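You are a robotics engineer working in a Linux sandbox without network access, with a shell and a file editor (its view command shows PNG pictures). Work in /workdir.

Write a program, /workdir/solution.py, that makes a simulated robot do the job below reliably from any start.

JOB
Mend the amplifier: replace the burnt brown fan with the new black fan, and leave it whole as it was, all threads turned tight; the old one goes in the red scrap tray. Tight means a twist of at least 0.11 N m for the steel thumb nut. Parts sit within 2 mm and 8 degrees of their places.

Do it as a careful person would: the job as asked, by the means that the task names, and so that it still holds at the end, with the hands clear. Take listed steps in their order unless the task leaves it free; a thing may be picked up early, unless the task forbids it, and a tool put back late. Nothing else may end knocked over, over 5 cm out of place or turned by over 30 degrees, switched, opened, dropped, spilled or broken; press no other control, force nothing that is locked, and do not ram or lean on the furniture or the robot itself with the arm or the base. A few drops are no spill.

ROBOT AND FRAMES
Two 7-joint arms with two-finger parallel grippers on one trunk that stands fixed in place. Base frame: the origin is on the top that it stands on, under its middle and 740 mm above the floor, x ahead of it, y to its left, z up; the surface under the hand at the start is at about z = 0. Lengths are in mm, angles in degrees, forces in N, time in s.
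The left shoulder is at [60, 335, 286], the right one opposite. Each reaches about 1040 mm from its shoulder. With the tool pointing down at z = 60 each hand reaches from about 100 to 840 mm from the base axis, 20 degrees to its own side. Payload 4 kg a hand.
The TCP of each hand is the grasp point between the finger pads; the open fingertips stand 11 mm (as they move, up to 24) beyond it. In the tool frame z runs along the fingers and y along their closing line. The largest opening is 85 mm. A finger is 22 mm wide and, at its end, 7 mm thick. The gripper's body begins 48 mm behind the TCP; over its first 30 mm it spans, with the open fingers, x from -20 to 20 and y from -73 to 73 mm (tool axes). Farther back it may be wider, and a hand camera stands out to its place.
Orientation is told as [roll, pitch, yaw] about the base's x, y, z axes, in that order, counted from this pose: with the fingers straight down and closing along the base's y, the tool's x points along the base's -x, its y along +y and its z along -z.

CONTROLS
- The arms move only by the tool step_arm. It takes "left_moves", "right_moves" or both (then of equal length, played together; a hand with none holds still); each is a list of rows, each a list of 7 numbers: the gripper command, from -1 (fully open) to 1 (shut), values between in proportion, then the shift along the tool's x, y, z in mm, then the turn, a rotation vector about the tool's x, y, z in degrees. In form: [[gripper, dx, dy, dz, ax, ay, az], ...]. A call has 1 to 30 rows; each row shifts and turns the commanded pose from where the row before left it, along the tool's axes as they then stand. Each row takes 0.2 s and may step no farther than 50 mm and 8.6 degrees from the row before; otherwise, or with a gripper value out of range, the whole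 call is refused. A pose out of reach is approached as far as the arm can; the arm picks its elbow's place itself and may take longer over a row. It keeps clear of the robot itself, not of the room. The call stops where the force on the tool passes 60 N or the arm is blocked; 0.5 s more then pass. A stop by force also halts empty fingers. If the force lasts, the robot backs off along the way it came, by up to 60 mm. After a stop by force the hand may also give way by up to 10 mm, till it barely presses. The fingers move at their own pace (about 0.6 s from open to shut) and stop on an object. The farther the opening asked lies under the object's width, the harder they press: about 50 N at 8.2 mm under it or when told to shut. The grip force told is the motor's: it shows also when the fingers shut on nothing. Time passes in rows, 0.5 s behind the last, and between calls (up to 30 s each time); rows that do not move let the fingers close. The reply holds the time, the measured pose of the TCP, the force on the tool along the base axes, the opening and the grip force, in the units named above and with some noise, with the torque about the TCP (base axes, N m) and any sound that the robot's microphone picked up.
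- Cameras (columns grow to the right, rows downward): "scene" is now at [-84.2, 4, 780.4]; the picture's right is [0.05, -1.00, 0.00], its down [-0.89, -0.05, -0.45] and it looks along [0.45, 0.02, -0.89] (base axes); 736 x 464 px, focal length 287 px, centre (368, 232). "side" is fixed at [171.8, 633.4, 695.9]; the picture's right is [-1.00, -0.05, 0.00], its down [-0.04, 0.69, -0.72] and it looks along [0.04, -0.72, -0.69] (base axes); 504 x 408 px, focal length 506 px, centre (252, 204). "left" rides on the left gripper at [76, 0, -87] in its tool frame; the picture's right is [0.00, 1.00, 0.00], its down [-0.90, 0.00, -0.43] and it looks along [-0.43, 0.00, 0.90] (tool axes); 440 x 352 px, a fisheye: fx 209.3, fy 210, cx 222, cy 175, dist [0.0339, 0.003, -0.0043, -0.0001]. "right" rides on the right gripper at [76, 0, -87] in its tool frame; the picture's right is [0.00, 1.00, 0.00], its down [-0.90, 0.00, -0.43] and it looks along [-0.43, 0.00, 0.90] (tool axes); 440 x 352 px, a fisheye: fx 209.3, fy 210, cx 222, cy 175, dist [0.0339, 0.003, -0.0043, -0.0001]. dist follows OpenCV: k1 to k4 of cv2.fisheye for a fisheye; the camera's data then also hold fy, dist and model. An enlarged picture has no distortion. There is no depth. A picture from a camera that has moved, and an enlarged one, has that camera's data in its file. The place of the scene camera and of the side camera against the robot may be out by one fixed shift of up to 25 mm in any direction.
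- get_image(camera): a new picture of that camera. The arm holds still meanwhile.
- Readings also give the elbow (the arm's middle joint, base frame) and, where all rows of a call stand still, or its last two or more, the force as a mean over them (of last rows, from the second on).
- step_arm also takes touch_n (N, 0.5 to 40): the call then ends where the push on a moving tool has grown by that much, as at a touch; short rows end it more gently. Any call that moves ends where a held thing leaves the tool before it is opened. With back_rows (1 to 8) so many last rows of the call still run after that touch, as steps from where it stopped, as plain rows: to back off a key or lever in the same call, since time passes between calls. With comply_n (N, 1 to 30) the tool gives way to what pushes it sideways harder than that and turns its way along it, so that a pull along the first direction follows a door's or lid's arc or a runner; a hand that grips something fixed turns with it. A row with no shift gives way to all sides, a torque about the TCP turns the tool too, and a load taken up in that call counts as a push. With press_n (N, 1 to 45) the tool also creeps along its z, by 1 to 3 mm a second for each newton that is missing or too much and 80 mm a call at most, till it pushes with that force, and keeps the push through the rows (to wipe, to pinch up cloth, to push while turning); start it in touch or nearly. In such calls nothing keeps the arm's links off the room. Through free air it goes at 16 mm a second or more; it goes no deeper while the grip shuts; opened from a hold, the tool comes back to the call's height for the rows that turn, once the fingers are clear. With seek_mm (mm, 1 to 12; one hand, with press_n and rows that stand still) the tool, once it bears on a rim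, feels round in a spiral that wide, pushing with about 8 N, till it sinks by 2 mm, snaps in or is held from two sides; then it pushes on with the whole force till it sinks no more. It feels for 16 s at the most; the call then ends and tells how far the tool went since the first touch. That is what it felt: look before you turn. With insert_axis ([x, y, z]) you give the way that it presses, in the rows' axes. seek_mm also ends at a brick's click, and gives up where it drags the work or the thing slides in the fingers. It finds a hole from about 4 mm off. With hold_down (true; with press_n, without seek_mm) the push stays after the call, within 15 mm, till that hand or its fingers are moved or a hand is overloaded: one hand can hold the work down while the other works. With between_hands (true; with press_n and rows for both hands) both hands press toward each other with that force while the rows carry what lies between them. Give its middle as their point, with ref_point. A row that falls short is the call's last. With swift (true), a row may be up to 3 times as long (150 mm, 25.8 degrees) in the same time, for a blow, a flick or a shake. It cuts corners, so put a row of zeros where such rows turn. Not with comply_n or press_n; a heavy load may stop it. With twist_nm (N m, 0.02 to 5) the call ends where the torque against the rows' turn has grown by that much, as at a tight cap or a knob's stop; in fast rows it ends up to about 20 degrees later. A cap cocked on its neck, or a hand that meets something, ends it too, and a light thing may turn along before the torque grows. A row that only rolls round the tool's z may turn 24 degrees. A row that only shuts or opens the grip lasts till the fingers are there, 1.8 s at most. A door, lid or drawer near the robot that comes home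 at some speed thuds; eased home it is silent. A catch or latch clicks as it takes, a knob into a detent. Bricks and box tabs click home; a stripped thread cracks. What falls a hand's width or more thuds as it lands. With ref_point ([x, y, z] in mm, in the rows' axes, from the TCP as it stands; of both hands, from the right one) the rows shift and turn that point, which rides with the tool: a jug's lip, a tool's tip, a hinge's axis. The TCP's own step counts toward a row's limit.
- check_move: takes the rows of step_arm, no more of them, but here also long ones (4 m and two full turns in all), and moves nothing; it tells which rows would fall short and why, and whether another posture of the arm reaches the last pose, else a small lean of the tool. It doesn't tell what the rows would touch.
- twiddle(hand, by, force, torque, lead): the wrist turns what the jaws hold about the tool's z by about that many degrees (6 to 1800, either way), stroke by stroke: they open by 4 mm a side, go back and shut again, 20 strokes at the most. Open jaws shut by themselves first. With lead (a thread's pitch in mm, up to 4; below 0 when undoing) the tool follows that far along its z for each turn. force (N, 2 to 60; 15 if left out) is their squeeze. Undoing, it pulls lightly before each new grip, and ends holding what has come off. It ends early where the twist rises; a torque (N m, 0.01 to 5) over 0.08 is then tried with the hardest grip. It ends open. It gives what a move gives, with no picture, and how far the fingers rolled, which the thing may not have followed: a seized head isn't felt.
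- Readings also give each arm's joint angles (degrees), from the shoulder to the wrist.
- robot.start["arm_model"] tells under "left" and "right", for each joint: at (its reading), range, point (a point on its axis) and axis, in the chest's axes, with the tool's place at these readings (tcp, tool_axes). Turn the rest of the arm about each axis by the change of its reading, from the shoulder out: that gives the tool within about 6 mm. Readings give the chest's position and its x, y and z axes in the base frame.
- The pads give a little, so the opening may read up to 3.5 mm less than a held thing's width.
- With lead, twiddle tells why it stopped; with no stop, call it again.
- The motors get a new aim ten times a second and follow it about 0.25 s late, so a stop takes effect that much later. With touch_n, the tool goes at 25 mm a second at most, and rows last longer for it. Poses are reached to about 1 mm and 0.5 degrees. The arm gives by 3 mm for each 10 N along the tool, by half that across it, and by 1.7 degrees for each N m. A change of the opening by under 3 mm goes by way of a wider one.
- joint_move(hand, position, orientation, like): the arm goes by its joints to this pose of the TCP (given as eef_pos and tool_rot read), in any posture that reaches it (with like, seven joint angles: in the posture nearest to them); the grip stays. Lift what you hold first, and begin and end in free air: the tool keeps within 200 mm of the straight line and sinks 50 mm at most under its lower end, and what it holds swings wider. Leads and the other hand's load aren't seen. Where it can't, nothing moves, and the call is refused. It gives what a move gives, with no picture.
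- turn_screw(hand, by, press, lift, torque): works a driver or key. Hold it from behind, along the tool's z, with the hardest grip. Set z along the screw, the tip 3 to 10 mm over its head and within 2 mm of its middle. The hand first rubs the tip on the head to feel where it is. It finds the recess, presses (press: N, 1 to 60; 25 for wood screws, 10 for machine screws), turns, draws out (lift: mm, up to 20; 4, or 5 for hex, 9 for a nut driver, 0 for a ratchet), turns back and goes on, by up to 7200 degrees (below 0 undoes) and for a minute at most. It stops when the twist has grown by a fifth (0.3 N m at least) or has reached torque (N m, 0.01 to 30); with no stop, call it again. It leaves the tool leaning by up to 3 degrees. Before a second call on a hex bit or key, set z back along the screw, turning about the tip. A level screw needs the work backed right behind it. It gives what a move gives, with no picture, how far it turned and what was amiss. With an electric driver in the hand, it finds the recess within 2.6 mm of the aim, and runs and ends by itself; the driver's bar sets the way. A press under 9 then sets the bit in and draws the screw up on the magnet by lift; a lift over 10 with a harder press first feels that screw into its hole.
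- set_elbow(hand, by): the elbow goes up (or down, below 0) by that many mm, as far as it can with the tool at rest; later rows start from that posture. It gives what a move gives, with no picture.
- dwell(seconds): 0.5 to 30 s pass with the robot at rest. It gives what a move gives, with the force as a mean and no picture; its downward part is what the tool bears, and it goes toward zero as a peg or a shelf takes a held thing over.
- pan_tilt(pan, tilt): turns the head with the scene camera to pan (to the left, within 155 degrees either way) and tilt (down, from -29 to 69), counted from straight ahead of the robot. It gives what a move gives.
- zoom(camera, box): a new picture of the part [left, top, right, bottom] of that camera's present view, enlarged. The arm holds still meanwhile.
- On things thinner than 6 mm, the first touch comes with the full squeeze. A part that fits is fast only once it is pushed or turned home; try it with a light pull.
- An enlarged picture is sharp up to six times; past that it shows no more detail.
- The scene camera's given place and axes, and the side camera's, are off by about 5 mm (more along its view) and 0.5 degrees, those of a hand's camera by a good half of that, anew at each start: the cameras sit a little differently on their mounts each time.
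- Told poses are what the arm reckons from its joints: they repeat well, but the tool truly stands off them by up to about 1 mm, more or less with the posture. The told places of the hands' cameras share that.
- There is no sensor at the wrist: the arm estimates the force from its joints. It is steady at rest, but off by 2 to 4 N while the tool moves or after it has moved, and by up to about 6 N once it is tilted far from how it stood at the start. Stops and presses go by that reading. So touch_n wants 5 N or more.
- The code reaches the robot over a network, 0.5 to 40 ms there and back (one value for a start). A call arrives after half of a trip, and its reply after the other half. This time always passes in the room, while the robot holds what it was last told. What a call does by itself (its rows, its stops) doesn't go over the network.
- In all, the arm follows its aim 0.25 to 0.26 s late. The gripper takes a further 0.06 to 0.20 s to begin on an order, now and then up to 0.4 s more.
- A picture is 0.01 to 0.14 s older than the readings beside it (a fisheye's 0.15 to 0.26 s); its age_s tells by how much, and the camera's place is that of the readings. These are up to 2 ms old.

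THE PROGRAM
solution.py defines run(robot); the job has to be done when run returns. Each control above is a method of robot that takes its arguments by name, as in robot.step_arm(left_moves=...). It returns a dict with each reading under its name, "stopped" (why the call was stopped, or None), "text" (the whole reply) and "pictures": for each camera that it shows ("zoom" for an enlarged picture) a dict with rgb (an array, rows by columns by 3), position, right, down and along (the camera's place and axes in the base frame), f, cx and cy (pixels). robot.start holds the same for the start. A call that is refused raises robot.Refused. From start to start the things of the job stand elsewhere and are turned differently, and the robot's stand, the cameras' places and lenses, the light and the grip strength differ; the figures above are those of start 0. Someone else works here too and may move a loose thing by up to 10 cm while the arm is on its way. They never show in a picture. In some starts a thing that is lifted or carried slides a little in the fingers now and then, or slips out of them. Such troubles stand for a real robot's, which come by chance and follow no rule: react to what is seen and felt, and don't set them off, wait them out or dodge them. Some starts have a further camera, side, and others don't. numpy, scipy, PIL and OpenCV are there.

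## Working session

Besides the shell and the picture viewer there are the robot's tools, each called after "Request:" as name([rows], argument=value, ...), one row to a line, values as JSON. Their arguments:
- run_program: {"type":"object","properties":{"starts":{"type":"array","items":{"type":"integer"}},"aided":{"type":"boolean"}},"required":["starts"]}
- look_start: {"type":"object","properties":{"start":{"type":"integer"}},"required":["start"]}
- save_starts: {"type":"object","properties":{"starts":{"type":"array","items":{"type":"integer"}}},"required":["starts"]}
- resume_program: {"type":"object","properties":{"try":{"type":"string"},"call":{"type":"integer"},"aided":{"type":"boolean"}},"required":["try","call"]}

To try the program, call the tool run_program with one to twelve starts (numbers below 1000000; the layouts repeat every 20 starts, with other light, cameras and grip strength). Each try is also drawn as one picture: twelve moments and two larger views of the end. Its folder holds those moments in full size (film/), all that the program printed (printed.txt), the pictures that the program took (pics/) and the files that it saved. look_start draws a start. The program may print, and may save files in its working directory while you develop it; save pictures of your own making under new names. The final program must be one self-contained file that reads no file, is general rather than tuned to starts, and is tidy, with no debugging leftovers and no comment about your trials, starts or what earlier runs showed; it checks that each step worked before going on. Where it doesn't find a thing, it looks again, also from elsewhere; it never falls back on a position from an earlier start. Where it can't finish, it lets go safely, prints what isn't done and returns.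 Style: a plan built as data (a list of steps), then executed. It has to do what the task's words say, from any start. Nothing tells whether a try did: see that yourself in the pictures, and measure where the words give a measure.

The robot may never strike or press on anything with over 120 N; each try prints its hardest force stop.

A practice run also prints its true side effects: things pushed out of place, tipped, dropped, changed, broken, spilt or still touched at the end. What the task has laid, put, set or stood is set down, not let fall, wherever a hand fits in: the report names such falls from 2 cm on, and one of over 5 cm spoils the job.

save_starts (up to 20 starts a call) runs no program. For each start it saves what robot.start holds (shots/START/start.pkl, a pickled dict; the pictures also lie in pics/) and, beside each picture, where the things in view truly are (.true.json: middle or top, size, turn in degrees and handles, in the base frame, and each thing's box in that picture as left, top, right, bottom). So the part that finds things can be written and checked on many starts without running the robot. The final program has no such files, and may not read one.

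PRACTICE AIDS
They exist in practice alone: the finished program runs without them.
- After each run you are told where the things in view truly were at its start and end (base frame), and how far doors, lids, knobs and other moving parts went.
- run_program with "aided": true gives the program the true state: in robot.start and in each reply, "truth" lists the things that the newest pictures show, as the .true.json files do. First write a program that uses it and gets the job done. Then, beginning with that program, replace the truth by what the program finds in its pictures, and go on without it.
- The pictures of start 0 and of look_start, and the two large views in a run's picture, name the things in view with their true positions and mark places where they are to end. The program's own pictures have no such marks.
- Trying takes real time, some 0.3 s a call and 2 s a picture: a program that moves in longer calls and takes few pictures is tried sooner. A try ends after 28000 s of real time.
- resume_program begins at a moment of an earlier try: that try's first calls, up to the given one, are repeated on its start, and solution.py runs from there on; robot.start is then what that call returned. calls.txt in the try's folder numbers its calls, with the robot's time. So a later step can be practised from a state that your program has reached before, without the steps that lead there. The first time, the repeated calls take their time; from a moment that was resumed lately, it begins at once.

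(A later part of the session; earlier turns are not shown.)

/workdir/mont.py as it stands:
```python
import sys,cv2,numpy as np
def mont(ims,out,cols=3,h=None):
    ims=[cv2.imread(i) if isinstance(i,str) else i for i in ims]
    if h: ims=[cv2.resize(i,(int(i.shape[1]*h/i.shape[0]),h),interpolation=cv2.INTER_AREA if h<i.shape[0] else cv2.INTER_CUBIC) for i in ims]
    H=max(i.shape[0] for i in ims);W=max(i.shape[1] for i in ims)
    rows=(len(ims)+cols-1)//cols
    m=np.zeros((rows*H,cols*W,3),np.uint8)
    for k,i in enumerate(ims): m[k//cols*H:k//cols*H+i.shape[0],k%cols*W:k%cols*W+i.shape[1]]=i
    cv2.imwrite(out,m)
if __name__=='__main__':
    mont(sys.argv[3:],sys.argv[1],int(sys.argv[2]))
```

Request:
run_program(starts=[3,6,9,16], aided=true)

```text
start 3: the program ran to its end; ended at 27 s after 21 calls; force stops 0; side effects: none; picture: runs/007_start3/film.png
truly, at the start (base frame, mm): new black fan middle [380.0, 213.0, 17.0], turned 39.0 degrees; grey fan guard middle [329.0, 20.0, 69.0], turned -90.0 degrees; steel thumb nut middle [309.0, 40.0, 82.0], turned -90.0 degrees; steel thumb nut middle [349.0, 0.0, 82.0], turned -90.0 degrees; burnt brown fan middle [329.0, 20.0, 55.0], turned -90.0 degrees; red scrap tray top [319.0, -195.0, 13.0], turned -90.0 degrees; red scrap tray middle [319.0, -194.0, 20.0], turned -90.0 degrees; beige work board middle [381.0, 46.0, 6.0], turned -88.0 degrees; amplifier heat sink middle [329.0, 20.0, 43.0], turned -90.0 degrees; red trackball ball middle [611.0, 331.0, 24.0], turned -3.0 degrees; small white dish middle [611.0, 331.0, 10.0], turned -3.0 degrees; folded teal t-shirt middle [330.0, -453.0, 29.0], turned -179.0 degrees; teal t-shirt middle [329.0, 518.0, 44.0], its own corners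 (two of the hem, then the upper outer ends) [[235.0, 510.0, 3.0], [339.0, 536.0, 2.0], [248.0, 392.0, 12.0], [260.0, 577.0, 1.0]], the middle of its top edge [438.0, 486.0, 4.0], 12% lying open; folded teal t-shirt middle [334.0, -459.0, 9.0], turned 179.0 degrees; grey t-shirt middle [614.0, -449.0, 54.0], its own corners (two of the hem, then the upper outer ends) [[697.0, -487.0, 2.0], [672.0, -470.0, 2.0], [703.0, -400.0, 26.0], [692.0, -407.0, 1.0]], the middle of its top edge [584.0, -439.0, 88.0], 10% lying open
truly, at the end (base frame, mm): new black fan middle [380.0, 213.0, 17.0], turned 39.0 degrees; grey fan guard middle [329.0, 20.0, 69.0], turned -90.0 degrees; steel thumb nut middle [309.0, 40.0, 82.0], turned -90.0 degrees; steel thumb nut middle [349.0, 0.0, 82.0], turned -90.0 degrees; burnt brown fan middle [329.0, 20.0, 55.0], turned -90.0 degrees; red scrap tray top [319.0, -195.0, 13.0], turned -90.0 degrees; folded teal t-shirt middle [330.0, -453.0, 29.0], turned -179.0 degrees; folded teal t-shirt middle [334.0, -459.0, 9.0], turned 179.0 degrees; teal t-shirt middle [329.0, 518.0, 44.0], its own corners (two of the hem, then the upper outer ends) [[235.0, 510.0, 3.0], [339.0, 536.0, 2.0], [248.0, 392.0, 12.0], [260.0, 577.0, 1.0]], the middle of its top edge [438.0, 486.0, 4.0], 12% lying open; red scrap tray middle [319.0, -194.0, 20.0], turned -90.0 degrees; grey t-shirt middle [614.0, -449.0, 54.0], its own corners (two of the hem, then the upper outer ends) [[697.0, -487.0, 2.0], [672.0, -470.0, 2.0], [703.0, -400.0, 26.0], [692.0, -407.0, 1.0]], the middle of its top edge [584.0, -439.0, 88.0], 10% lying open; red trackball ball middle [611.0, 331.0, 24.0], turned -3.0 degrees; small white dish middle [611.0, 331.0, 10.0], turned -3.0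 degrees
end t 26.5 [379.9, -380.5, 250.2] [-0.1, -0.1, -90.0] err [-0.1 -0.5  0.2] [-0.1  0.1 -0. ] F [1.4, 0.8, 0.3] T [-0.36, 0.13, 0.02] gap 85.2 0.1 j7 102.4

start 6: the program ran to its end; ended at 25 s after 21 calls; force stops 0; side effects: none; picture: runs/007_start6/film.png
truly, at the start (base frame, mm): new black fan middle [446.0, 99.0, 16.0], turned 41.0 degrees; grey fan guard middle [329.0, 120.0, 69.0], turned -90.0 degrees; steel thumb nut middle [309.0, 140.0, 82.0], turned -90.0 degrees; steel thumb nut middle [349.0, 100.0, 82.0], turned -90.0 degrees; burnt brown fan middle [329.0, 120.0, 55.0], turned -90.0 degrees; red scrap tray top [319.0, -94.0, 14.0], turned -90.0 degrees; red scrap tray middle [319.0, -94.0, 21.0], turned -90.0 degrees; red trackball ball middle [599.0, 478.0, 24.0], turned 8.0 degrees; small white dish middle [599.0, 478.0, 10.0], turned 8.0 degrees; teal t-shirt middle [328.0, 618.0, 44.0], its own corners (two of the hem, then the upper outer ends) [[235.0, 610.0, 3.0], [339.0, 636.0, 2.0], [248.0, 492.0, 12.0], [260.0, 677.0, 1.0]], the middle of its top edge [438.0, 586.0, 4.0], 12% lying open; amplifier heat sink middle [329.0, 120.0, 43.0], turned -90.0 degrees; beige work board middle [332.0, 161.0, 6.0], turned -93.0 degrees; folded teal t-shirt middle [330.0, -353.0, 29.0], turned -179.0 degrees; folded teal t-shirt middle [334.0, -359.0, 9.0], turned 179.0 degrees
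truly, at the end (base frame, mm): new black fan middle [446.0, 99.0, 16.0], turned 41.0 degrees; grey fan guard middle [329.0, 120.0, 69.0], turned -90.0 degrees; steel thumb nut middle [309.0, 140.0, 82.0], turned -90.0 degrees; steel thumb nut middle [349.0, 100.0, 82.0], turned -90.0 degrees; burnt brown fan middle [329.0, 120.0, 55.0], turned -90.0 degrees; red scrap tray top [319.0, -94.0, 14.0], turned -90.0 degrees; folded teal t-shirt middle [330.0, -353.0, 29.0], turned -179.0 degrees; folded teal t-shirt middle [334.0, -359.0, 9.0], turned 179.0 degrees; grey t-shirt middle [614.0, -348.0, 54.0], its own corners (two of the hem, then the upper outer ends) [[697.0, -387.0, 2.0], [673.0, -369.0, 2.0], [703.0, -300.0, 26.0], [692.0, -307.0, 1.0]], the middle of its top edge [584.0, -338.0, 88.0], 10% lying open; teal t-shirt middle [328.0, 618.0, 44.0], its own corners (two of the hem, then the upper outer ends) [[235.0, 610.0, 3.0], [339.0, 636.0, 2.0], [248.0, 492.0, 12.0], [260.0, 677.0, 1.0]], the middle of its top edge [438.0, 586.0, 4.0], 12% lying open; red trackball ball middle [599.0, 478.0, 24.0], turned 8.0 degrees; small white dish middle [599.0, 478.0, 10.0], turned 8.0 degrees; red scrap tray middle [319.0, -94.0, 21.0], turned -90.0 degrees; beige work board middle [332.0, 161.0, 6.0], turned -93.0 degrees; amplifier heat sink middle [329.0, 120.0, 43.0], turned -90.0 degrees
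end t 24.8 [378.8, -380.8, 250.4] [0.1, -0.1, -90.2] err [-1.2 -0.8  0.4] [-0.1 -0.1 -0.2] F [0.0, 0.2, 1.0] T [-0.07, 0.0, 0.01] gap 84.8 0.0 j7 102.8

start 9: the program ran to its end; ended at 26 s after 21 calls; force stops 0; side effects: none; picture: runs/007_start9/film.png
truly, at the start (base frame, mm): new black fan middle [222.0, 6.0, 16.0], turned -169.0 degrees; grey fan guard middle [329.0, -80.0, 69.0], turned -90.0 degrees; steel thumb nut middle [309.0, -60.0, 82.0], turned -90.0 degrees; steel thumb nut middle [349.0, -100.0, 82.0], turned -90.0 degrees; burnt brown fan middle [329.0, -80.0, 55.0], turned -90.0 degrees; red scrap tray top [319.0, -295.0, 15.0], turned -90.0 degrees; red scrap tray middle [319.0, -295.0, 22.0], turned -90.0 degrees; folded teal t-shirt middle [330.0, -553.0, 29.0], turned -179.0 degrees; folded teal t-shirt middle [334.0, -559.0, 9.0], turned 179.0 degrees; grey t-shirt middle [614.0, -548.0, 54.0], its own corners (two of the hem, then the upper outer ends) [[697.0, -587.0, 2.0], [673.0, -569.0, 2.0], [703.0, -500.0, 26.0], [692.0, -507.0, 1.0]], the middle of its top edge [584.0, -538.0, 88.0], 10% lying open; beige work board middle [336.0, -18.0, 6.0], turned -90.0 degrees; amplifier heat sink middle [329.0, -80.0, 43.0], turned -90.0 degrees; red trackball ball middle [532.0, 277.0, 24.0], turned -14.0 degrees; small white dish middle [532.0, 277.0, 10.0], turned -14.0 degrees
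truly, at the end (base frame, mm): new black fan middle [222.0, 6.0, 16.0], turned -169.0 degrees; grey fan guard middle [329.0, -80.0, 69.0], turned -90.0 degrees; steel thumb nut middle [309.0, -60.0, 82.0], turned -90.0 degrees; steel thumb nut middle [349.0, -100.0, 82.0], turned -90.0 degrees; burnt brown fan middle [329.0, -80.0, 55.0], turned -90.0 degrees; red scrap tray top [319.0, -295.0, 15.0], turned -90.0 degrees; red scrap tray middle [319.0, -295.0, 22.0], turned -90.0 degrees; teal t-shirt middle [329.0, 418.0, 44.0], its own corners (two of the hem, then the upper outer ends) [[235.0, 410.0, 3.0], [339.0, 436.0, 2.0], [248.0, 292.0, 12.0], [260.0, 477.0, 1.0]], the middle of its top edge [438.0, 386.0, 4.0], 12% lying open; folded teal t-shirt middle [330.0, -553.0, 29.0], turned -179.0 degrees; folded teal t-shirt middle [334.0, -559.0, 9.0], turned 179.0 degrees; red trackball ball middle [532.0, 277.0, 24.0], turned -14.0 degrees; small white dish middle [532.0, 277.0, 10.0], turned -14.0 degrees; grey t-shirt middle [614.0, -548.0, 54.0], its own corners (two of the hem, then the upper outer ends) [[697.0, -587.0, 2.0], [673.0, -569.0, 2.0], [703.0, -500.0, 26.0], [692.0, -507.0, 1.0]], the middle of its top edge [584.0, -538.0, 88.0], 10% lying open; amplifier heat sink middle [329.0, -80.0, 43.0], turned -90.0 degrees; beige work board middle [336.0, -18.0, 6.0], turned -90.0 degrees
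end t 26.3 [379.4, -379.5, 250.1] [0.1, -0.2, -90.1] err [-0.6  0.5  0.1] [-0.2 -0.1 -0.1] F [0.3, -0.5, 0.6] T [-0.09, 0.14, 0.03] gap 85.0 0.0 j7 93.3

start 16: the program ran to its end; ended at 25 s after 21 calls; force stops 0; side effects: none; picture: runs/007_start16/film.png
truly, at the start (base frame, mm): new black fan middle [446.0, 77.0, 17.0], turned -147.0 degrees; grey fan guard middle [329.0, 120.0, 69.0], turned -90.0 degrees; steel thumb nut middle [309.0, 140.0, 82.0], turned -90.0 degrees; steel thumb nut middle [349.0, 100.0, 82.0], turned -90.0 degrees; burnt brown fan middle [329.0, 120.0, 55.0], turned -90.0 degrees; red scrap tray top [319.0, -95.0, 14.0], turned -90.0 degrees; red scrap tray middle [319.0, -95.0, 21.0], turned -90.0 degrees; red trackball ball middle [583.0, 452.0, 24.0], turned 1.0 degrees; small white dish middle [583.0, 452.0, 10.0], turned 1.0 degrees; amplifier heat sink middle [329.0, 120.0, 43.0], turned -90.0 degrees; beige work board middle [349.0, 146.0, 6.0], turned -99.0 degrees; teal t-shirt middle [329.0, 618.0, 44.0], its own corners (two of the hem, then the upper outer ends) [[235.0, 610.0, 3.0], [339.0, 636.0, 2.0], [248.0, 492.0, 12.0], [260.0, 677.0, 1.0]], the middle of its top edge [438.0, 586.0, 4.0], 12% lying open; folded teal t-shirt middle [330.0, -353.0, 29.0], turned -179.0 degrees; folded teal t-shirt middle [334.0, -359.0, 9.0], turned 179.0 degrees
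truly, at the end (base frame, mm): new black fan middle [446.0, 77.0, 17.0], turned -147.0 degrees; grey fan guard middle [329.0, 120.0, 69.0], turned -90.0 degrees; steel thumb nut middle [309.0, 140.0, 82.0], turned -90.0 degrees; steel thumb nut middle [349.0, 100.0, 82.0], turned -90.0 degrees; burnt brown fan middle [329.0, 120.0, 55.0], turned -90.0 degrees; red scrap tray top [319.0, -95.0, 14.0], turned -90.0 degrees; folded teal t-shirt middle [330.0, -353.0, 29.0], turned -179.0 degrees; folded teal t-shirt middle [334.0, -359.0, 9.0], turned 179.0 degrees; grey t-shirt middle [614.0, -349.0, 54.0], its own corners (two of the hem, then the upper outer ends) [[697.0, -387.0, 2.0], [672.0, -370.0, 2.0], [703.0, -300.0, 26.0], [692.0, -307.0, 1.0]], the middle of its top edge [584.0, -339.0, 88.0], 10% lying open; red trackball ball middle [583.0, 452.0, 24.0], turned 1.0 degrees; teal t-shirt middle [329.0, 618.0, 44.0], its own corners (two of the hem, then the upper outer ends) [[235.0, 610.0, 3.0], [339.0, 636.0, 2.0], [248.0, 492.0, 12.0], [260.0, 677.0, 1.0]], the middle of its top edge [438.0, 586.0, 4.0], 12% lying open; small white dish middle [583.0, 452.0, 10.0], turned 1.0 degrees; red scrap tray middle [319.0, -95.0, 21.0], turned -90.0 degrees; beige work board middle [349.0, 146.0, 6.0], turned -99.0 degrees; amplifier heat sink middle [329.0, 120.0, 43.0], turned -90.0 degrees
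end t 25.1 [380.0, -379.5, 250.1] [0.1, -0.1, -90.0] err [0.  0.5 0.1] [-0.1 -0.1  0. ] F [-0.2, 0.0, 0.2] T [-0.15, -0.11, -0.23] gap 85.0 0.0 j7 102.6
```

```bash
cd /workdir; ls -ld --time-style=full-iso runs/*/film.png | tail -4 | cut -c30-; python3 -c "
from mont import mont
import pickle,cv2,glob
ims=[]
for D in sorted(glob.glob('runs/*'))[-4:]:
    L=pickle.load(open(D+'/log.pkl','rb'))
    ims+=[L[i]['pic']['rgb'][:,:,::-1].copy() for i in (1,3,4,5,6)]
mont(ims,'v/a.png',5,h=300)"
```

```text
349 1970-01-01 00:00:00.000000000 +0000 runs/007_start16/film.png
702 1970-01-01 00:00:00.000000000 +0000 runs/007_start3/film.png
654 1970-01-01 00:00:00.000000000 +0000 runs/007_start6/film.png
376 1970-01-01 00:00:00.000000000 +0000 runs/007_start9/film.png
```

View /workdir/v/a.png

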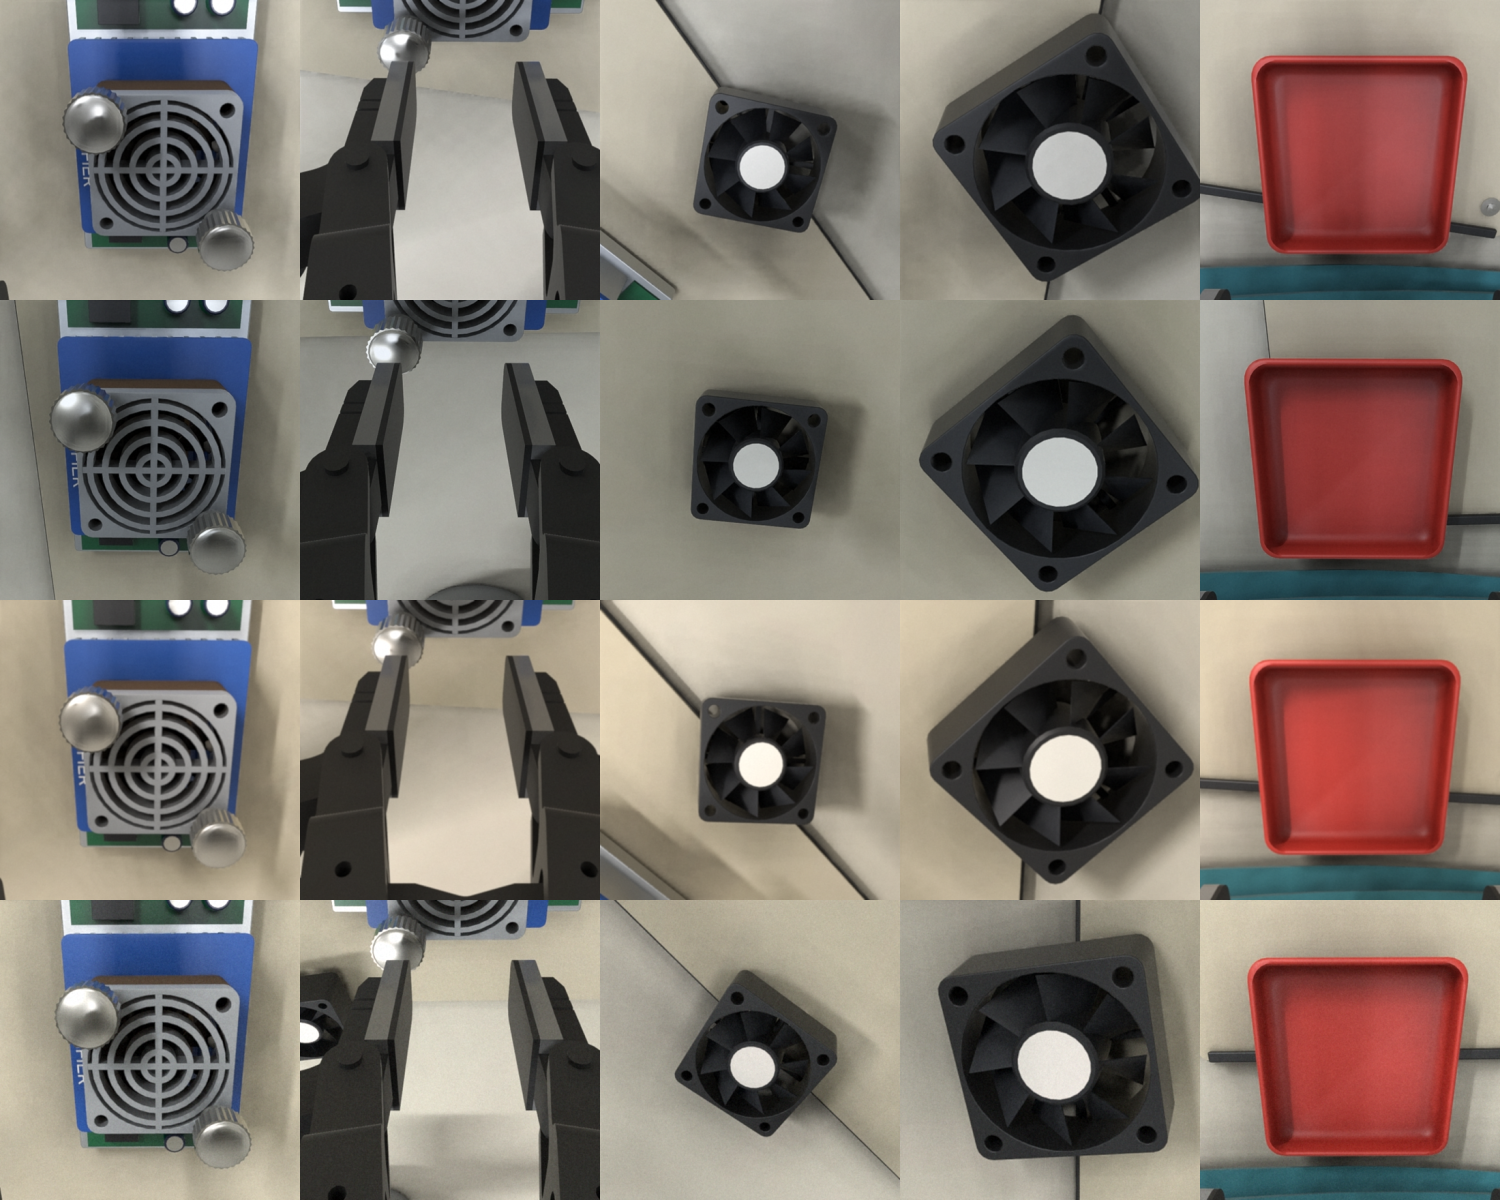

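```bash
cd /workdir; cat > rect.py <<'E'
import pickle,numpy as np,cv2
from mont import mont
def proj(pic,P):
    d=P-pic['position']; z=d@pic['along']
    return np.stack([pic['cx']+pic['f']*(d@pic['right'])/z,pic['cy']+pic['f']*(d@pic['down'])/z],-1)
def rect(pic,c,half,s=8,gain=1):
    g=(np.arange(2*half*s)-half*s)/s
    X,Y=np.meshgrid(g,g)
    P=np.stack([c[0]-Y,c[1]-X,X*0+c[2]],-1)
    u=proj(pic,P).astype(np.float32)
    im=cv2.remap(pic['rgb'],u[...,0],u[...,1],cv2.INTER_CUBIC)[:,:,::-1]
    im=(255*(im/255.)**(1/gain)).astype(np.uint8).copy()
    for k in range(-half,half+1,5):
        p=int((k+half)*s); L=12 if k%10==0 else 6
        cv2.line(im,(p,0),(p,L),(0,255,255)); cv2.line(im,(0,p),(L,p),(0,255,255))
    return im
if __name__=='__main__':
    L=pickle.load(open('runs/006_start0/log.pkl','rb'))
    M=pickle.load(open('runs/007_start6/log.pkl','rb'))
    mont([rect(L[12]['pic'],[327,20,45],45,6),rect(L[2]['pic'],[327,20,73],30,9),rect(L[8]['pic'],[327,20,65],30,9,2),rect(M[4]['pic'],[446,77,27] if 0 else [380,213,27],30,9,2) if 0 else rect(pickle.load(open('runs/007_start3/log.pkl','rb'))[5]['pic'],[380,213,27],36,7,2)],'v/a.png',2)
E
python3 rect.py
```

```text
(no output)
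```

View /workdir/v/a.png

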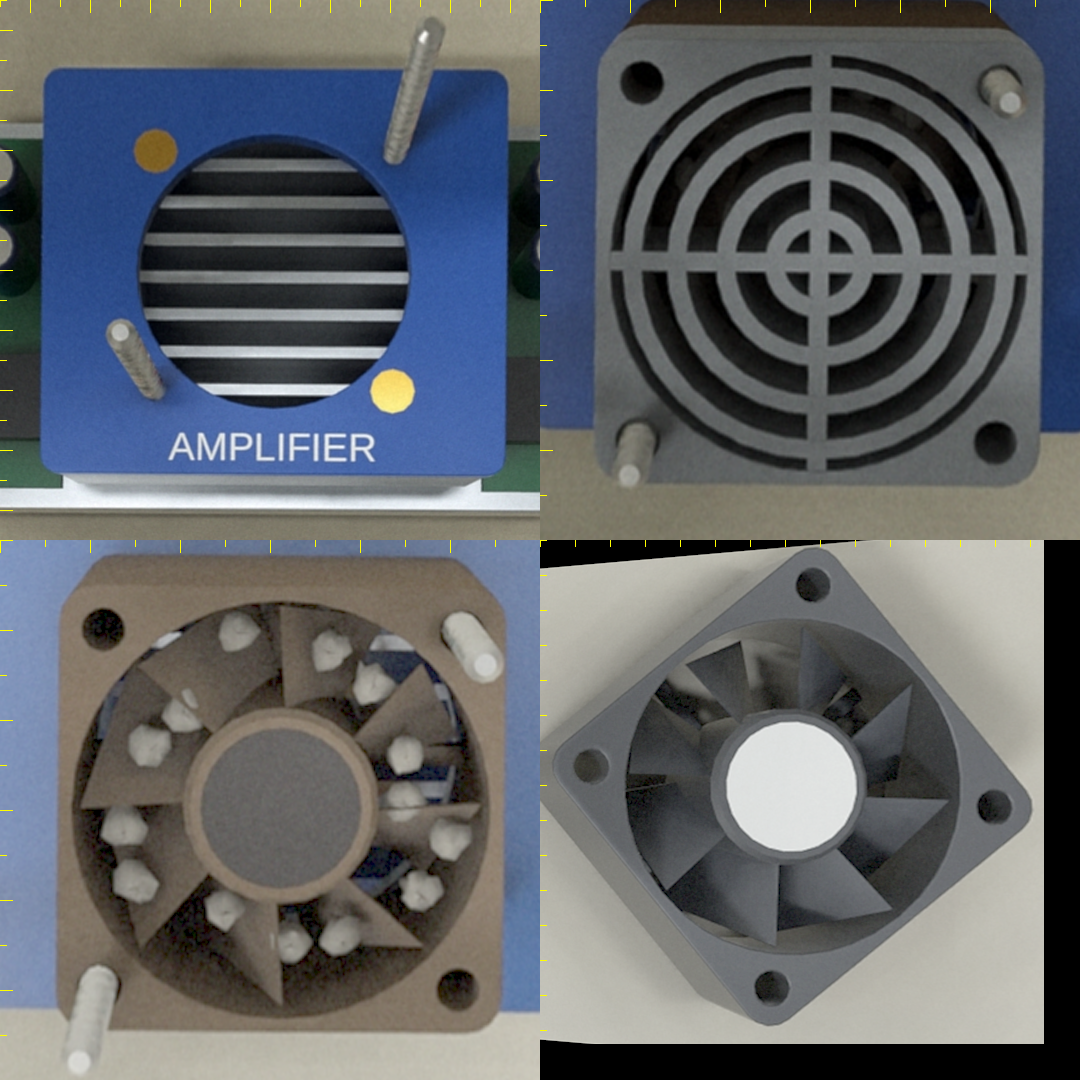

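```bash
mkdir -p /workdir/src; cd /workdir; cat > src/a_geom.py <<'E'
import numpy as np
import cv2
from scipy.ndimage import map_coordinates
from scipy.optimize import least_squares
from scipy.spatial.transform import Rotation

# ---------------------------------------------------------------- rigid poses (4 x 4, mm)

UP = np.array([0.0, 0.0, 1.0])
POINTING_DOWN = np.diag([-1.0, 1.0, -1.0])


def turn(rotvec):
    """Rotation matrix of a rotation vector given in degrees."""
    return cv2.Rodrigues(np.radians(np.asarray(rotvec, float)))[0]


def rotvec(R):
    return Rotation.from_matrix(R).as_rotvec(degrees=True)


def pose(p=(0, 0, 0), R=np.eye(3)):
    T = np.eye(4)
    T[:3, :3], T[:3, 3] = R, p
    return T


def level(p, yaw=0.0):
    return pose(p, turn([0, 0, yaw]))


def inverse(T):
    return pose(-T[:3, :3].T @ T[:3, 3], T[:3, :3].T)


def apply(T, points):
    return np.asarray(points, float) @ T[:3, :3].T + T[:3, 3]


def yaw_of(T):
    return np.degrees(np.arctan2(T[1, 0] - T[0, 1], T[0, 0] + T[1, 1]))


def tilt_of(T):
    return np.degrees(np.arccos(np.clip(T[2, 2], -1, 1)))


def wrap(angle, period=360.0):
    return (angle + period / 2) % period - period / 2


def unit(v):
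    return v / np.maximum(np.linalg.norm(v, axis=-1, keepdims=True), 1e-9)


def apart(a, b):
    """Horizontal distance of two points."""
    return float(np.hypot(a[0] - b[0], a[1] - b[1]))
E
cat > src/b_view.py <<'E'


# ---------------------------------------------------------------- pictures

class View:
    """A picture with its camera; `mount` corrects the camera's told place."""

    def __init__(self, picture, mount=np.eye(4)):
        self.rgb = np.asarray(picture["rgb"], np.float32)
        axes = np.array([picture["right"], picture["down"], picture["along"]], float).T
        self.told = pose(picture["position"], Rotation.from_matrix(axes).as_matrix())
        self.camera = self.told @ mount
        self.focal = np.array([picture["f"], picture.get("fy", picture["f"])], float)
        self.centre = np.array([picture["cx"], picture["cy"]], float) - 0.5
        self.fisheye = picture["dist"] if picture.get("model") == "fisheye" else None
        self.hidden_by = []
        self.channels = {}

    @property
    def eye(self):
        return self.camera[:3, 3]

    def project(self, points):
        c = (np.asarray(points, float) - self.eye) @ self.camera[:3, :3]
        if self.fisheye is None:
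            flat = c[..., :2] / np.maximum(c[..., 2:], 1.0)
        else:
            angle = np.arctan2(np.linalg.norm(c[..., :2], axis=-1, keepdims=True), c[..., 2:])
            bent = angle * (1 + sum(k * angle ** (2 * i + 2) for i, k in enumerate(self.fisheye)))
            flat = unit(c[..., :2]) * np.where(angle < 1.1, bent, 9.0)
        return self.centre + self.focal * flat

    def shows(self, pixels, margin=0.0):
        height, width = self.rgb.shape[:2]
        return ((pixels >= margin) & (pixels <= np.array([width, height]) - 1 - margin)).all(-1)

    def channel(self, name):
        if name not in self.channels:
            self.channels[name] = CHANNELS[name](cv2.GaussianBlur(self.rgb, (0, 0), 0.8))
        return self.channels[name]

    def plan(self, name, middle, half, cell):
        """A channel laid out on the level plane through `middle`: values, validity and points."""
        ticks = np.arange(-half, half + cell / 2, cell)
        x, y = np.meshgrid(ticks, ticks)
        points = np.asarray(middle, float) + np.stack([x, y, 0 * x], -1)
        pixels = self.project(points).astype(np.float32)
        image = self.channel(name)
        shrink = cell * self.focal[0] / np.linalg.norm(self.eye - middle)
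        if shrink > 1.5:
            image = cv2.GaussianBlur(image, (0, 0), 0.4 * shrink)
        values = cv2.remap(image, pixels, None, cv2.INTER_LINEAR, borderMode=cv2.BORDER_REPLICATE)
        return values, self.shows(pixels), points


CHANNELS = {
    "light": lambda c: np.log(c.mean(2) + 25),
    "blue": lambda c: (c[..., 2] - 0.5 * (c[..., 0] + c[..., 1])) / (c.mean(2) + 25),
    "red": lambda c: (c[..., 0] - 0.5 * (c[..., 1] + c[..., 2])) / (c.mean(2) + 25),
}


def blocked(eye, points, boxes):
    """Which points lie behind one of the boxes (pose, low corner, high corner), seen from eye."""
    hidden = np.zeros(len(points), bool)
    for T, low, high in boxes:
        back = inverse(T)
        start = apply(back, points)
        ray = apply(back, eye) - start
        ray[np.abs(ray) < 1e-9] = 1e-9
        a, b = (np.asarray(low) - start) / ray, (np.asarray(high) - start) / ray
        enter, leave = np.minimum(a, b).max(1), np.maximum(a, b).min(1)
        hidden |= (enter < leave) & (leave > 0) & (enter < 1)
    return hidden


# ---------------------------------------------------------------- fitting edge models to pictures

class Edges:
    """Points along level edges of a part, with their outward directions.

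    sign: how the channel changes going outward (0: either way).
    wall: the height of the wall below the edge; where that wall faces the camera, the
    outline is its foot (a wall of None hides the point there instead).
    """

    def __init__(self, outline, z, channel, sign, wall=0.0):
        points, outward = outline
        self.points = np.c_[points, np.full(len(points), float(z))]
        self.outward = np.c_[outward, np.zeros(len(points))]
        self.channel, self.sign, self.wall = channel, sign, wall


def circle(radius, count, centre=(0, 0), inward=False, bars=0.0):
    angle = (np.arange(count) + 0.5) * 2 * np.pi / count
    outward = np.c_[np.cos(angle), np.sin(angle)]
    keep = np.abs(outward * radius).min(1) >= bars
    return (outward * radius + centre)[keep], (-outward if inward else outward)[keep]


def rectangle(half_x, half_y, corner, pitch=2.5):
    points, outward = [], []
    for axis, (across, along) in enumerate([(half_x, half_y), (half_y, half_x)]):
        for side in (-1, 1):
            for t in np.linspace(corner - along, along - corner, int(2 * (along - corner) / pitch) + 1):
                points.append(np.roll([side * across, t], axis))
                outward.append(np.roll([side, 0.0], axis))
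    return np.array(points), np.array(outward)


def joined(outlines):
    return tuple(np.concatenate(part) for part in zip(*outlines))


def match_edges(view, model, T, reach, boxes):
    """For each visible model point: the point, the picture's normal, and where the edge really is."""
    found, expected = [], 0
    eye = apply(inverse(T), view.eye)
    for edges in model:
        local, outward = edges.points.copy(), edges.outward
        facing = ((eye - local) * outward).sum(1) > 0
        keep = np.ones(len(local), bool)
        if edges.wall is None:
            keep = ~facing
        else:
            local[facing, 2] -= edges.wall
        points = apply(T, local)
        pixels = view.project(points)
        along = view.project(apply(T, local + 0.1 * np.cross(UP, outward))) - pixels
        across = view.project(apply(T, local + 0.1 * outward)) - pixels
        normal = unit(np.c_[along[:, 1], -along[:, 0]])
        per_mm = 10 * (normal * across).sum(1)
        normal *= np.sign(per_mm)[:, None]
        per_mm = np.abs(per_mm)
        keep &= view.shows(pixels, 3) & ~blocked(view.eye, points, boxes)
        if not keep.any():
            continue
        local, pixels, normal, per_mm = local[keep], pixels[keep], normal[keep], per_mm[keep]
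        expected += len(local)
        span = max(2.0, reach * float(np.median(per_mm)))
        steps = np.arange(-np.ceil(span) - 1.5, np.ceil(span) + 1.6, 0.5)
        side = np.c_[-normal[:, 1], normal[:, 0]]
        at = (pixels[:, None, None] + steps[:, None, None] * normal[:, None, None]
              + np.array([-1.5, 0, 1.5])[:, None] * side[:, None, None])
        profile = map_coordinates(view.channel(edges.channel), [at[..., 1], at[..., 0]],
                                  order=1, mode="nearest").mean(2)
        slope = profile[:, 4:] - profile[:, :-4]
        slope = slope * edges.sign if edges.sign else np.abs(slope)
        steps = steps[2:-2]
        peak = (slope[:, 1:-1] >= slope[:, :-2]) & (slope[:, 1:-1] >= slope[:, 2:])
        merit = np.sqrt(np.maximum(slope[:, 1:-1], 0)) * peak * np.exp(-0.5 * (steps[1:-1] / span) ** 2)
        best = merit.argmax(1) + 1
        rows = np.arange(len(best))
        before, top, after = slope[rows, best - 1], slope[rows, best], slope[rows, best + 1]
        shift = steps[best] + 0.25 * (before - after) / np.minimum(before - 2 * top + after, -1e-9)
        good = (merit.max(1) > 0) & (top > 0.04)
        target = (pixels * normal).sum(1) + shift
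        found.append(np.c_[local, normal, target, per_mm, np.minimum(top / 0.15, 1.0)][good])
    return (np.concatenate(found) if found else np.zeros((0, 8))), expected


def fit(views, model, guess, slack=(10, 10, 10, 10, 10, 10), reaches=(3, 2, 1.2, 0.7, 0.5), own=()):
    """Pose that lays the model's edges on those in the views, and the share of edges that agree.

    slack: how far the pose may be expected to lie from the guess (mm, then degrees, base axes).
    own: boxes in the model's frame that hide parts of it.
    """
    def posed(q):
        return pose(guess[:3, 3] + q[:3], turn(q[3:]) @ guess[:3, :3])

    def misses(q):
        T = posed(q)
        return np.concatenate([((view.project(apply(T, m[:, :3])) * m[:, 3:5]).sum(1) - m[:, 5]) / m[:, 6]
                               for view, (m, _) in zip(views, matches)])

    q, prior = np.zeros(6), np.diag(1.0 / np.square(slack))
    for reach in reaches:
        T = posed(q)
        boxes = [(T, low, high) for low, high in own]
        matches = [match_edges(view, model, T, reach, view.hidden_by + boxes) for view in views]
        strength = np.concatenate([m[:, 7] for m, _ in matches])
        if len(strength) < 12:
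            return guess, 0.0
        miss = misses(q)
        slopes = np.stack([(misses(q + 0.01 * d) - miss) / 0.01 for d in np.eye(6)], 1)
        step = np.zeros(6)
        for scale in np.array([1.0, 0.6, 0.4, 0.3, 0.25]) * reach:
            weight = strength / (1 + ((miss + slopes @ step) / scale) ** 2) ** 2 / (0.5 * reach) ** 2
            step = -np.linalg.solve((slopes.T * weight) @ slopes + prior,
                                    (slopes.T * weight) @ miss + prior @ q)
        q = q + step
    expected = sum(count for _, count in matches)
    return posed(q), float((np.abs(misses(q)) < 0.3).sum() / max(expected, 40))
E
cat > dev.py <<'E'
import glob,pickle,numpy as np,cv2
from mont import mont
np.set_printoptions(precision=2,suppress=True,linewidth=200)
def load(*names):
    g={}
    for f in sorted(glob.glob('/workdir/src/*.py')):
        if not names or f.split('/')[-1][0] in names: exec(compile(open(f).read(),f,'exec'),g)
    return g
def draw(g,view,model,T,own=(),reach=0.5,gain=1.4,scale=1):
    im=(255*(view.rgb[:,:,::-1]/255)**(1/gain)).astype(np.uint8).copy()
    im=cv2.resize(im,None,fx=scale,fy=scale,interpolation=cv2.INTER_CUBIC)
    m,n=g['match_edges'](view,model,T,reach,view.hidden_by+[(T,l,h) for l,h in own])
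    px=view.project(g['apply'](T,m[:,:3])); miss=((px*m[:,3:5]).sum(1)-m[:,5])/m[:,6]
    for p,e in zip(px,miss): cv2.circle(im,tuple(np.round(((p+.5)*scale-.5)*16).astype(int)),16,(0,255,0) if abs(e)<.3 else (0,0,255),-1,cv2.LINE_AA,4)
    return im
def resid(g,view,model,T,own=(),reach=0.6):
    out=[]
    for e in model:
        m,n=g['match_edges'](view,[e],T,reach,view.hidden_by+[(T,l,h) for l,h in own])
        if len(m)==0: out.append('-');continue
        px=view.project(g['apply'](T,m[:,:3])); miss=-((px*m[:,3:5]).sum(1)-m[:,5])/m[:,6]
        out.append('%+.2f/%.2f(%d/%d)'%(np.median(miss),1.48*np.median(np.abs(miss-np.median(miss))),len(m),n))
    return ' '.join(out)
E
cat > t1.py <<'E'
from dev import *
g=load('a','b'); globals().update(g)
C=[(20,20),(20,-20),(-20,20),(-20,-20)]
PL=[Edges(rectangle(34,39,4),0,'blue',-1,None),Edges(circle(23,60,inward=True),0,'blue',-1,None),Edges(joined([circle(3.6,12,c) for c in [(20,20),(-20,-20)]]),0,'blue',1)]
L=pickle.load(open('runs/006_start0/log.pkl','rb'))
ims=[]
for i in (12,13,14,15):
    v=View(L[i]['pic']); T,s=fit([v],PL,level([327,20,45]),reaches=(4,3,2,1.2,.7,.5))
    print(i,T[:3,3],rotvec(T[:3,:3]),round(s,2),resid(g,v,PL,T), resid(g,v,[Edges(rectangle(34,39,4),0,'blue',-1,w) for w in (2,3,4)],T))
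ims.append(draw(g,v,PL,T))
GU=[Edges(circle(r,n,bars=2,inward=i),0,'light',-1) for r,n,i in [(3.9,16,1),(6,24,0),(9.5,32,1),(11.6,32,0),(14.7,40,1),(16.8,40,0),(19.8,48,1),(21.9,48,0),(23.4,48,1)]]+[Edges(joined([circle(2.4,10,c) for c in C]),0,'light',1),Edges(rectangle(25,25,4),0,'light',0)]
for i,p in ((2,[327,20,73]),(3,[327,20,73]),(4,[327,20,73]),(5,[327,20,73]),(6,[327,20,97]),(7,[399,129,15])):
    v=View(L[i]['pic']); T,s=fit([v],GU,level(p),reaches=(3,2,2,1.2,.7,.5))
    print(i,T[:3,3],rotvec(T[:3,:3]),round(s,2),resid(g,v,GU,T))
    if i in(6,7): ims.append(draw(g,v,GU,T))
FA=[Edges(circle(9,32),0,'light',-1),Edges(circle(11,32),0,'light',0),Edges(circle(23.4,60),0,'light',1),Edges(joined([circle(2.4,10,c) for c in C]),0,'light',1),Edges(rectangle(25,25,4),0,'light',1,20)]
for k in (3,6,9,16):
    M=pickle.load(open(f'runs/007_start{k}/log.pkl','rb'))
    for i in (4,5):
        t=[t for t in M[i]['truth'] if t['name']=='new black fan'][0]
        v=View(M[i]['pic']); T,s=fit([v],FA,level(np.array(t['centre'])+[0,0,10],t['yaw']),reaches=(5,4,3,2,2,1.2,.7,.5))
        print(k,t['centre'],t['tilt'],T[:3,3],round(tilt_of(T),1),round(s,2),resid(g,v,FA,T))
    if k==6: ims.append(draw(g,v,FA,T))
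mont(ims,'v/a.png',4)
E
python3 t1.py
```

```text
12 [327.28  19.53  44.66] [-0.48  1.47 -0.58] 0.82 +0.06/0.16(77/79) +0.27/0.20(22/22) +0.03/0.12(24/24) +0.00/0.10(106/108) -0.03/0.17(106/108) -0.03/0.23(106/108)
13 [326.99  19.72  44.39] [ 0.11 -0.48 -0.57] 0.91 -0.01/0.04(81/83) -0.02/0.05(21/21) +0.01/0.05(24/24) -0.02/0.06(106/108) -0.02/0.07(106/108) -0.02/0.07(106/108)
14 [326.82  19.03  44.47] [ 0.61 -2.04 -0.7 ] 0.89 -0.00/0.09(78/79) +0.09/0.24(22/22) -0.01/0.07(24/24) +0.02/0.08(107/108) -0.02/0.07(107/108) -0.03/0.15(107/108)
15 [327.19  18.72  44.53] [ 0.27 -0.91 -0.53] 0.92 -0.01/0.06(52/54) +0.01/0.17(21/22) +0.07/0.12(24/24) -0.06/0.11(106/108) -0.07/0.12(106/108) -0.08/0.13(106/108)
2 [327.37  18.91  72.19] [ 0.33 -0.5  -0.58] 0.87 +0.11/0.01(8/8) +0.18/0.03(16/16) +0.21/0.01(24/24) +0.04/0.04(24/24) -0.08/0.05(32/32) +0.35/0.04(32/32) +0.01/0.05(40/40) +0.20/0.06(40/40) +0.10/0.03(40/40) -0.03/0.19(36/40) -0.01/0.04(60/68)
3 [326.8   19.71  72.02] [-0.3  -0.68 -0.54] 0.88 +0.11/0.02(8/8) +0.19/0.02(16/16) +0.24/0.03(24/24) +0.04/0.02(24/24) -0.06/0.04(32/32) +0.33/0.05(32/32) +0.04/0.05(40/40) +0.19/0.05(40/40) +0.12/0.05(40/40) -0.05/0.19(40/40) -0.00/0.04(59/68)
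4 [327.68  19.83  72.33] [-0.28 -0.01 -0.5 ] 0.87 +0.12/0.05(8/8) +0.15/0.04(16/16) +0.23/0.02(24/24) +0.02/0.04(24/24) -0.05/0.04(32/32) +0.31/0.05(31/32) +0.06/0.05(40/40) +0.17/0.10(40/40) +0.20/0.12(40/40) -0.06/0.15(35/40) +0.01/0.04(65/68)
5 [326.87  19.75  72.  ] [-0.3  -0.39 -0.54] 0.87 +0.09/0.01(8/8) +0.17/0.03(16/16) +0.20/0.02(24/24) +0.02/0.03(24/24) -0.11/0.03(31/32) +0.34/0.04(32/32) +0.00/0.04(40/40) +0.22/0.04(40/40) +0.05/0.06(40/40) -0.01/0.16(34/40) -0.04/0.08(64/68)
6 [327.5   19.88  95.8 ] [-0.25 -0.45 -0.47] 0.86 +0.08/0.02(8/8) +0.12/0.02(16/16) +0.19/0.01(24/24) -0.00/0.03(24/24) -0.11/0.03(32/32) +0.31/0.05(32/32) -0.02/0.04(40/40) +0.17/0.07(39/40) +0.06/0.05(39/40) -0.07/0.08(40/40) -0.09/0.10(62/68)
7 [399.25 128.63  13.71] [-0.17 -0.58 -0.41] 0.91 +0.10/0.03(8/8) +0.14/0.03(16/16) +0.21/0.02(24/24) +0.01/0.04(24/24) -0.11/0.03(32/32) +0.32/0.04(31/32) -0.00/0.05(40/40) +0.19/0.04(40/40) +0.09/0.05(40/40) -0.07/0.06(40/40) -0.03/0.06(59/68)
3 [380.0, 213.0, 17.0] 0 [381.36 212.71  25.95] 7.1 0.63 +0.15/0.42(32/32) -0.14/0.20(28/32) -0.08/0.27(57/60) -0.05/0.20(33/40) -0.05/0.25(61/68)
3 [380.0, 213.0, 17.0] 0 [380.83 214.45  30.44] 0.4 0.85 +0.08/0.14(32/32) -0.15/0.54(29/32) +0.02/0.10(56/60) -0.02/0.07(40/40) -0.01/0.02(67/68)
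6 [446.0, 99.0, 16.0] 10 [448.19  97.14  21.63] 8.2 0.69 +0.32/0.27(32/32) -0.07/0.30(29/32) +0.03/0.20(55/60) -0.20/0.28(31/40) -0.19/0.29(68/68)
6 [446.0, 99.0, 16.0] 10 [448.79  98.39  21.34] 10.1 0.79 +0.21/0.18(32/32) +0.00/0.74(30/32) -0.01/0.08(60/60) -0.12/0.18(40/40) -0.00/0.02(67/68)
9 [222.0, 6.0, 16.0] 13 [223.59   7.46  26.59] 13.1 0.8 +0.25/0.10(32/32) +0.08/0.74(24/32) +0.02/0.08(60/60) -0.13/0.14(40/40) -0.01/0.03(68/68)
9 [222.0, 6.0, 16.0] 13 [222.97   9.34  26.69] 13.1 0.86 +0.15/0.14(32/32) +0.25/0.39(29/32) +0.02/0.07(57/60) -0.05/0.08(40/40) -0.01/0.02(68/68)
16 [446.0, 77.0, 17.0] 0 [448.88  73.75  23.18] 6.5 0.59 +0.14/0.42(32/32) -0.18/0.28(30/32) +0.02/0.25(55/60) +0.00/0.21(32/40) -0.05/0.32(60/68)
16 [446.0, 77.0, 17.0] 0 [449.94  77.22  26.64] 0.5 0.78 +0.11/0.13(32/32) -0.06/0.66(28/32) +0.02/0.10(56/60) -0.05/0.10(40/40) -0.02/0.01(53/68)
```

View /workdir/v/a.png

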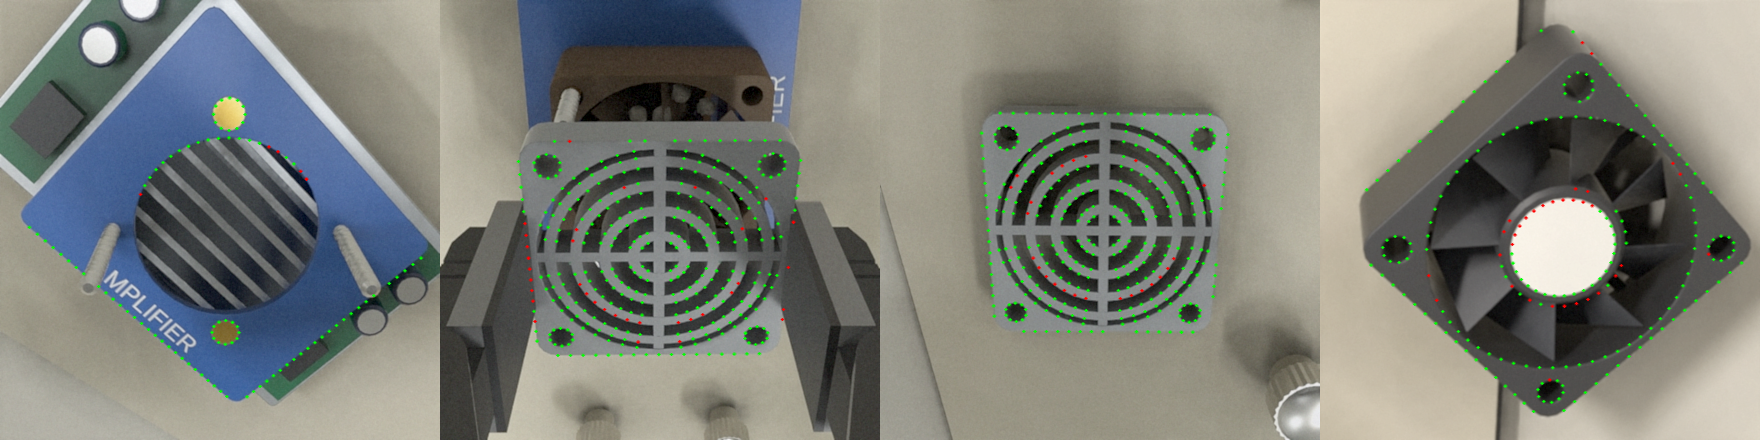

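```bash
cd /workdir; python3 -c "
from dev import *
L=pickle.load(open('runs/006_start0/log.pkl','rb'))
a=L[0]['pic']['rgb'][100:340,100:340,::-1]
b=L[1]['pic']['rgb'][170:300,280:410,::-1]
c=cv2.imread('runs/002_start0/pics/016_zoom.png')[95:175,380:460]
d=cv2.imread('runs/002_start0/pics/017_zoom.png')[30:110,160:240]
e=cv2.imread('runs/005_start0/pics/'+sorted(__import__('os').listdir('runs/005_start0/pics'))[-1])
mont([a,b,c,d],'v/a.png',4,h=420)
print(L[0]['p'],L[0]['gap'],L[0]['pic']['f'])
"
```

```text
[346.9   0.  124.6] 17.3 958.5
```

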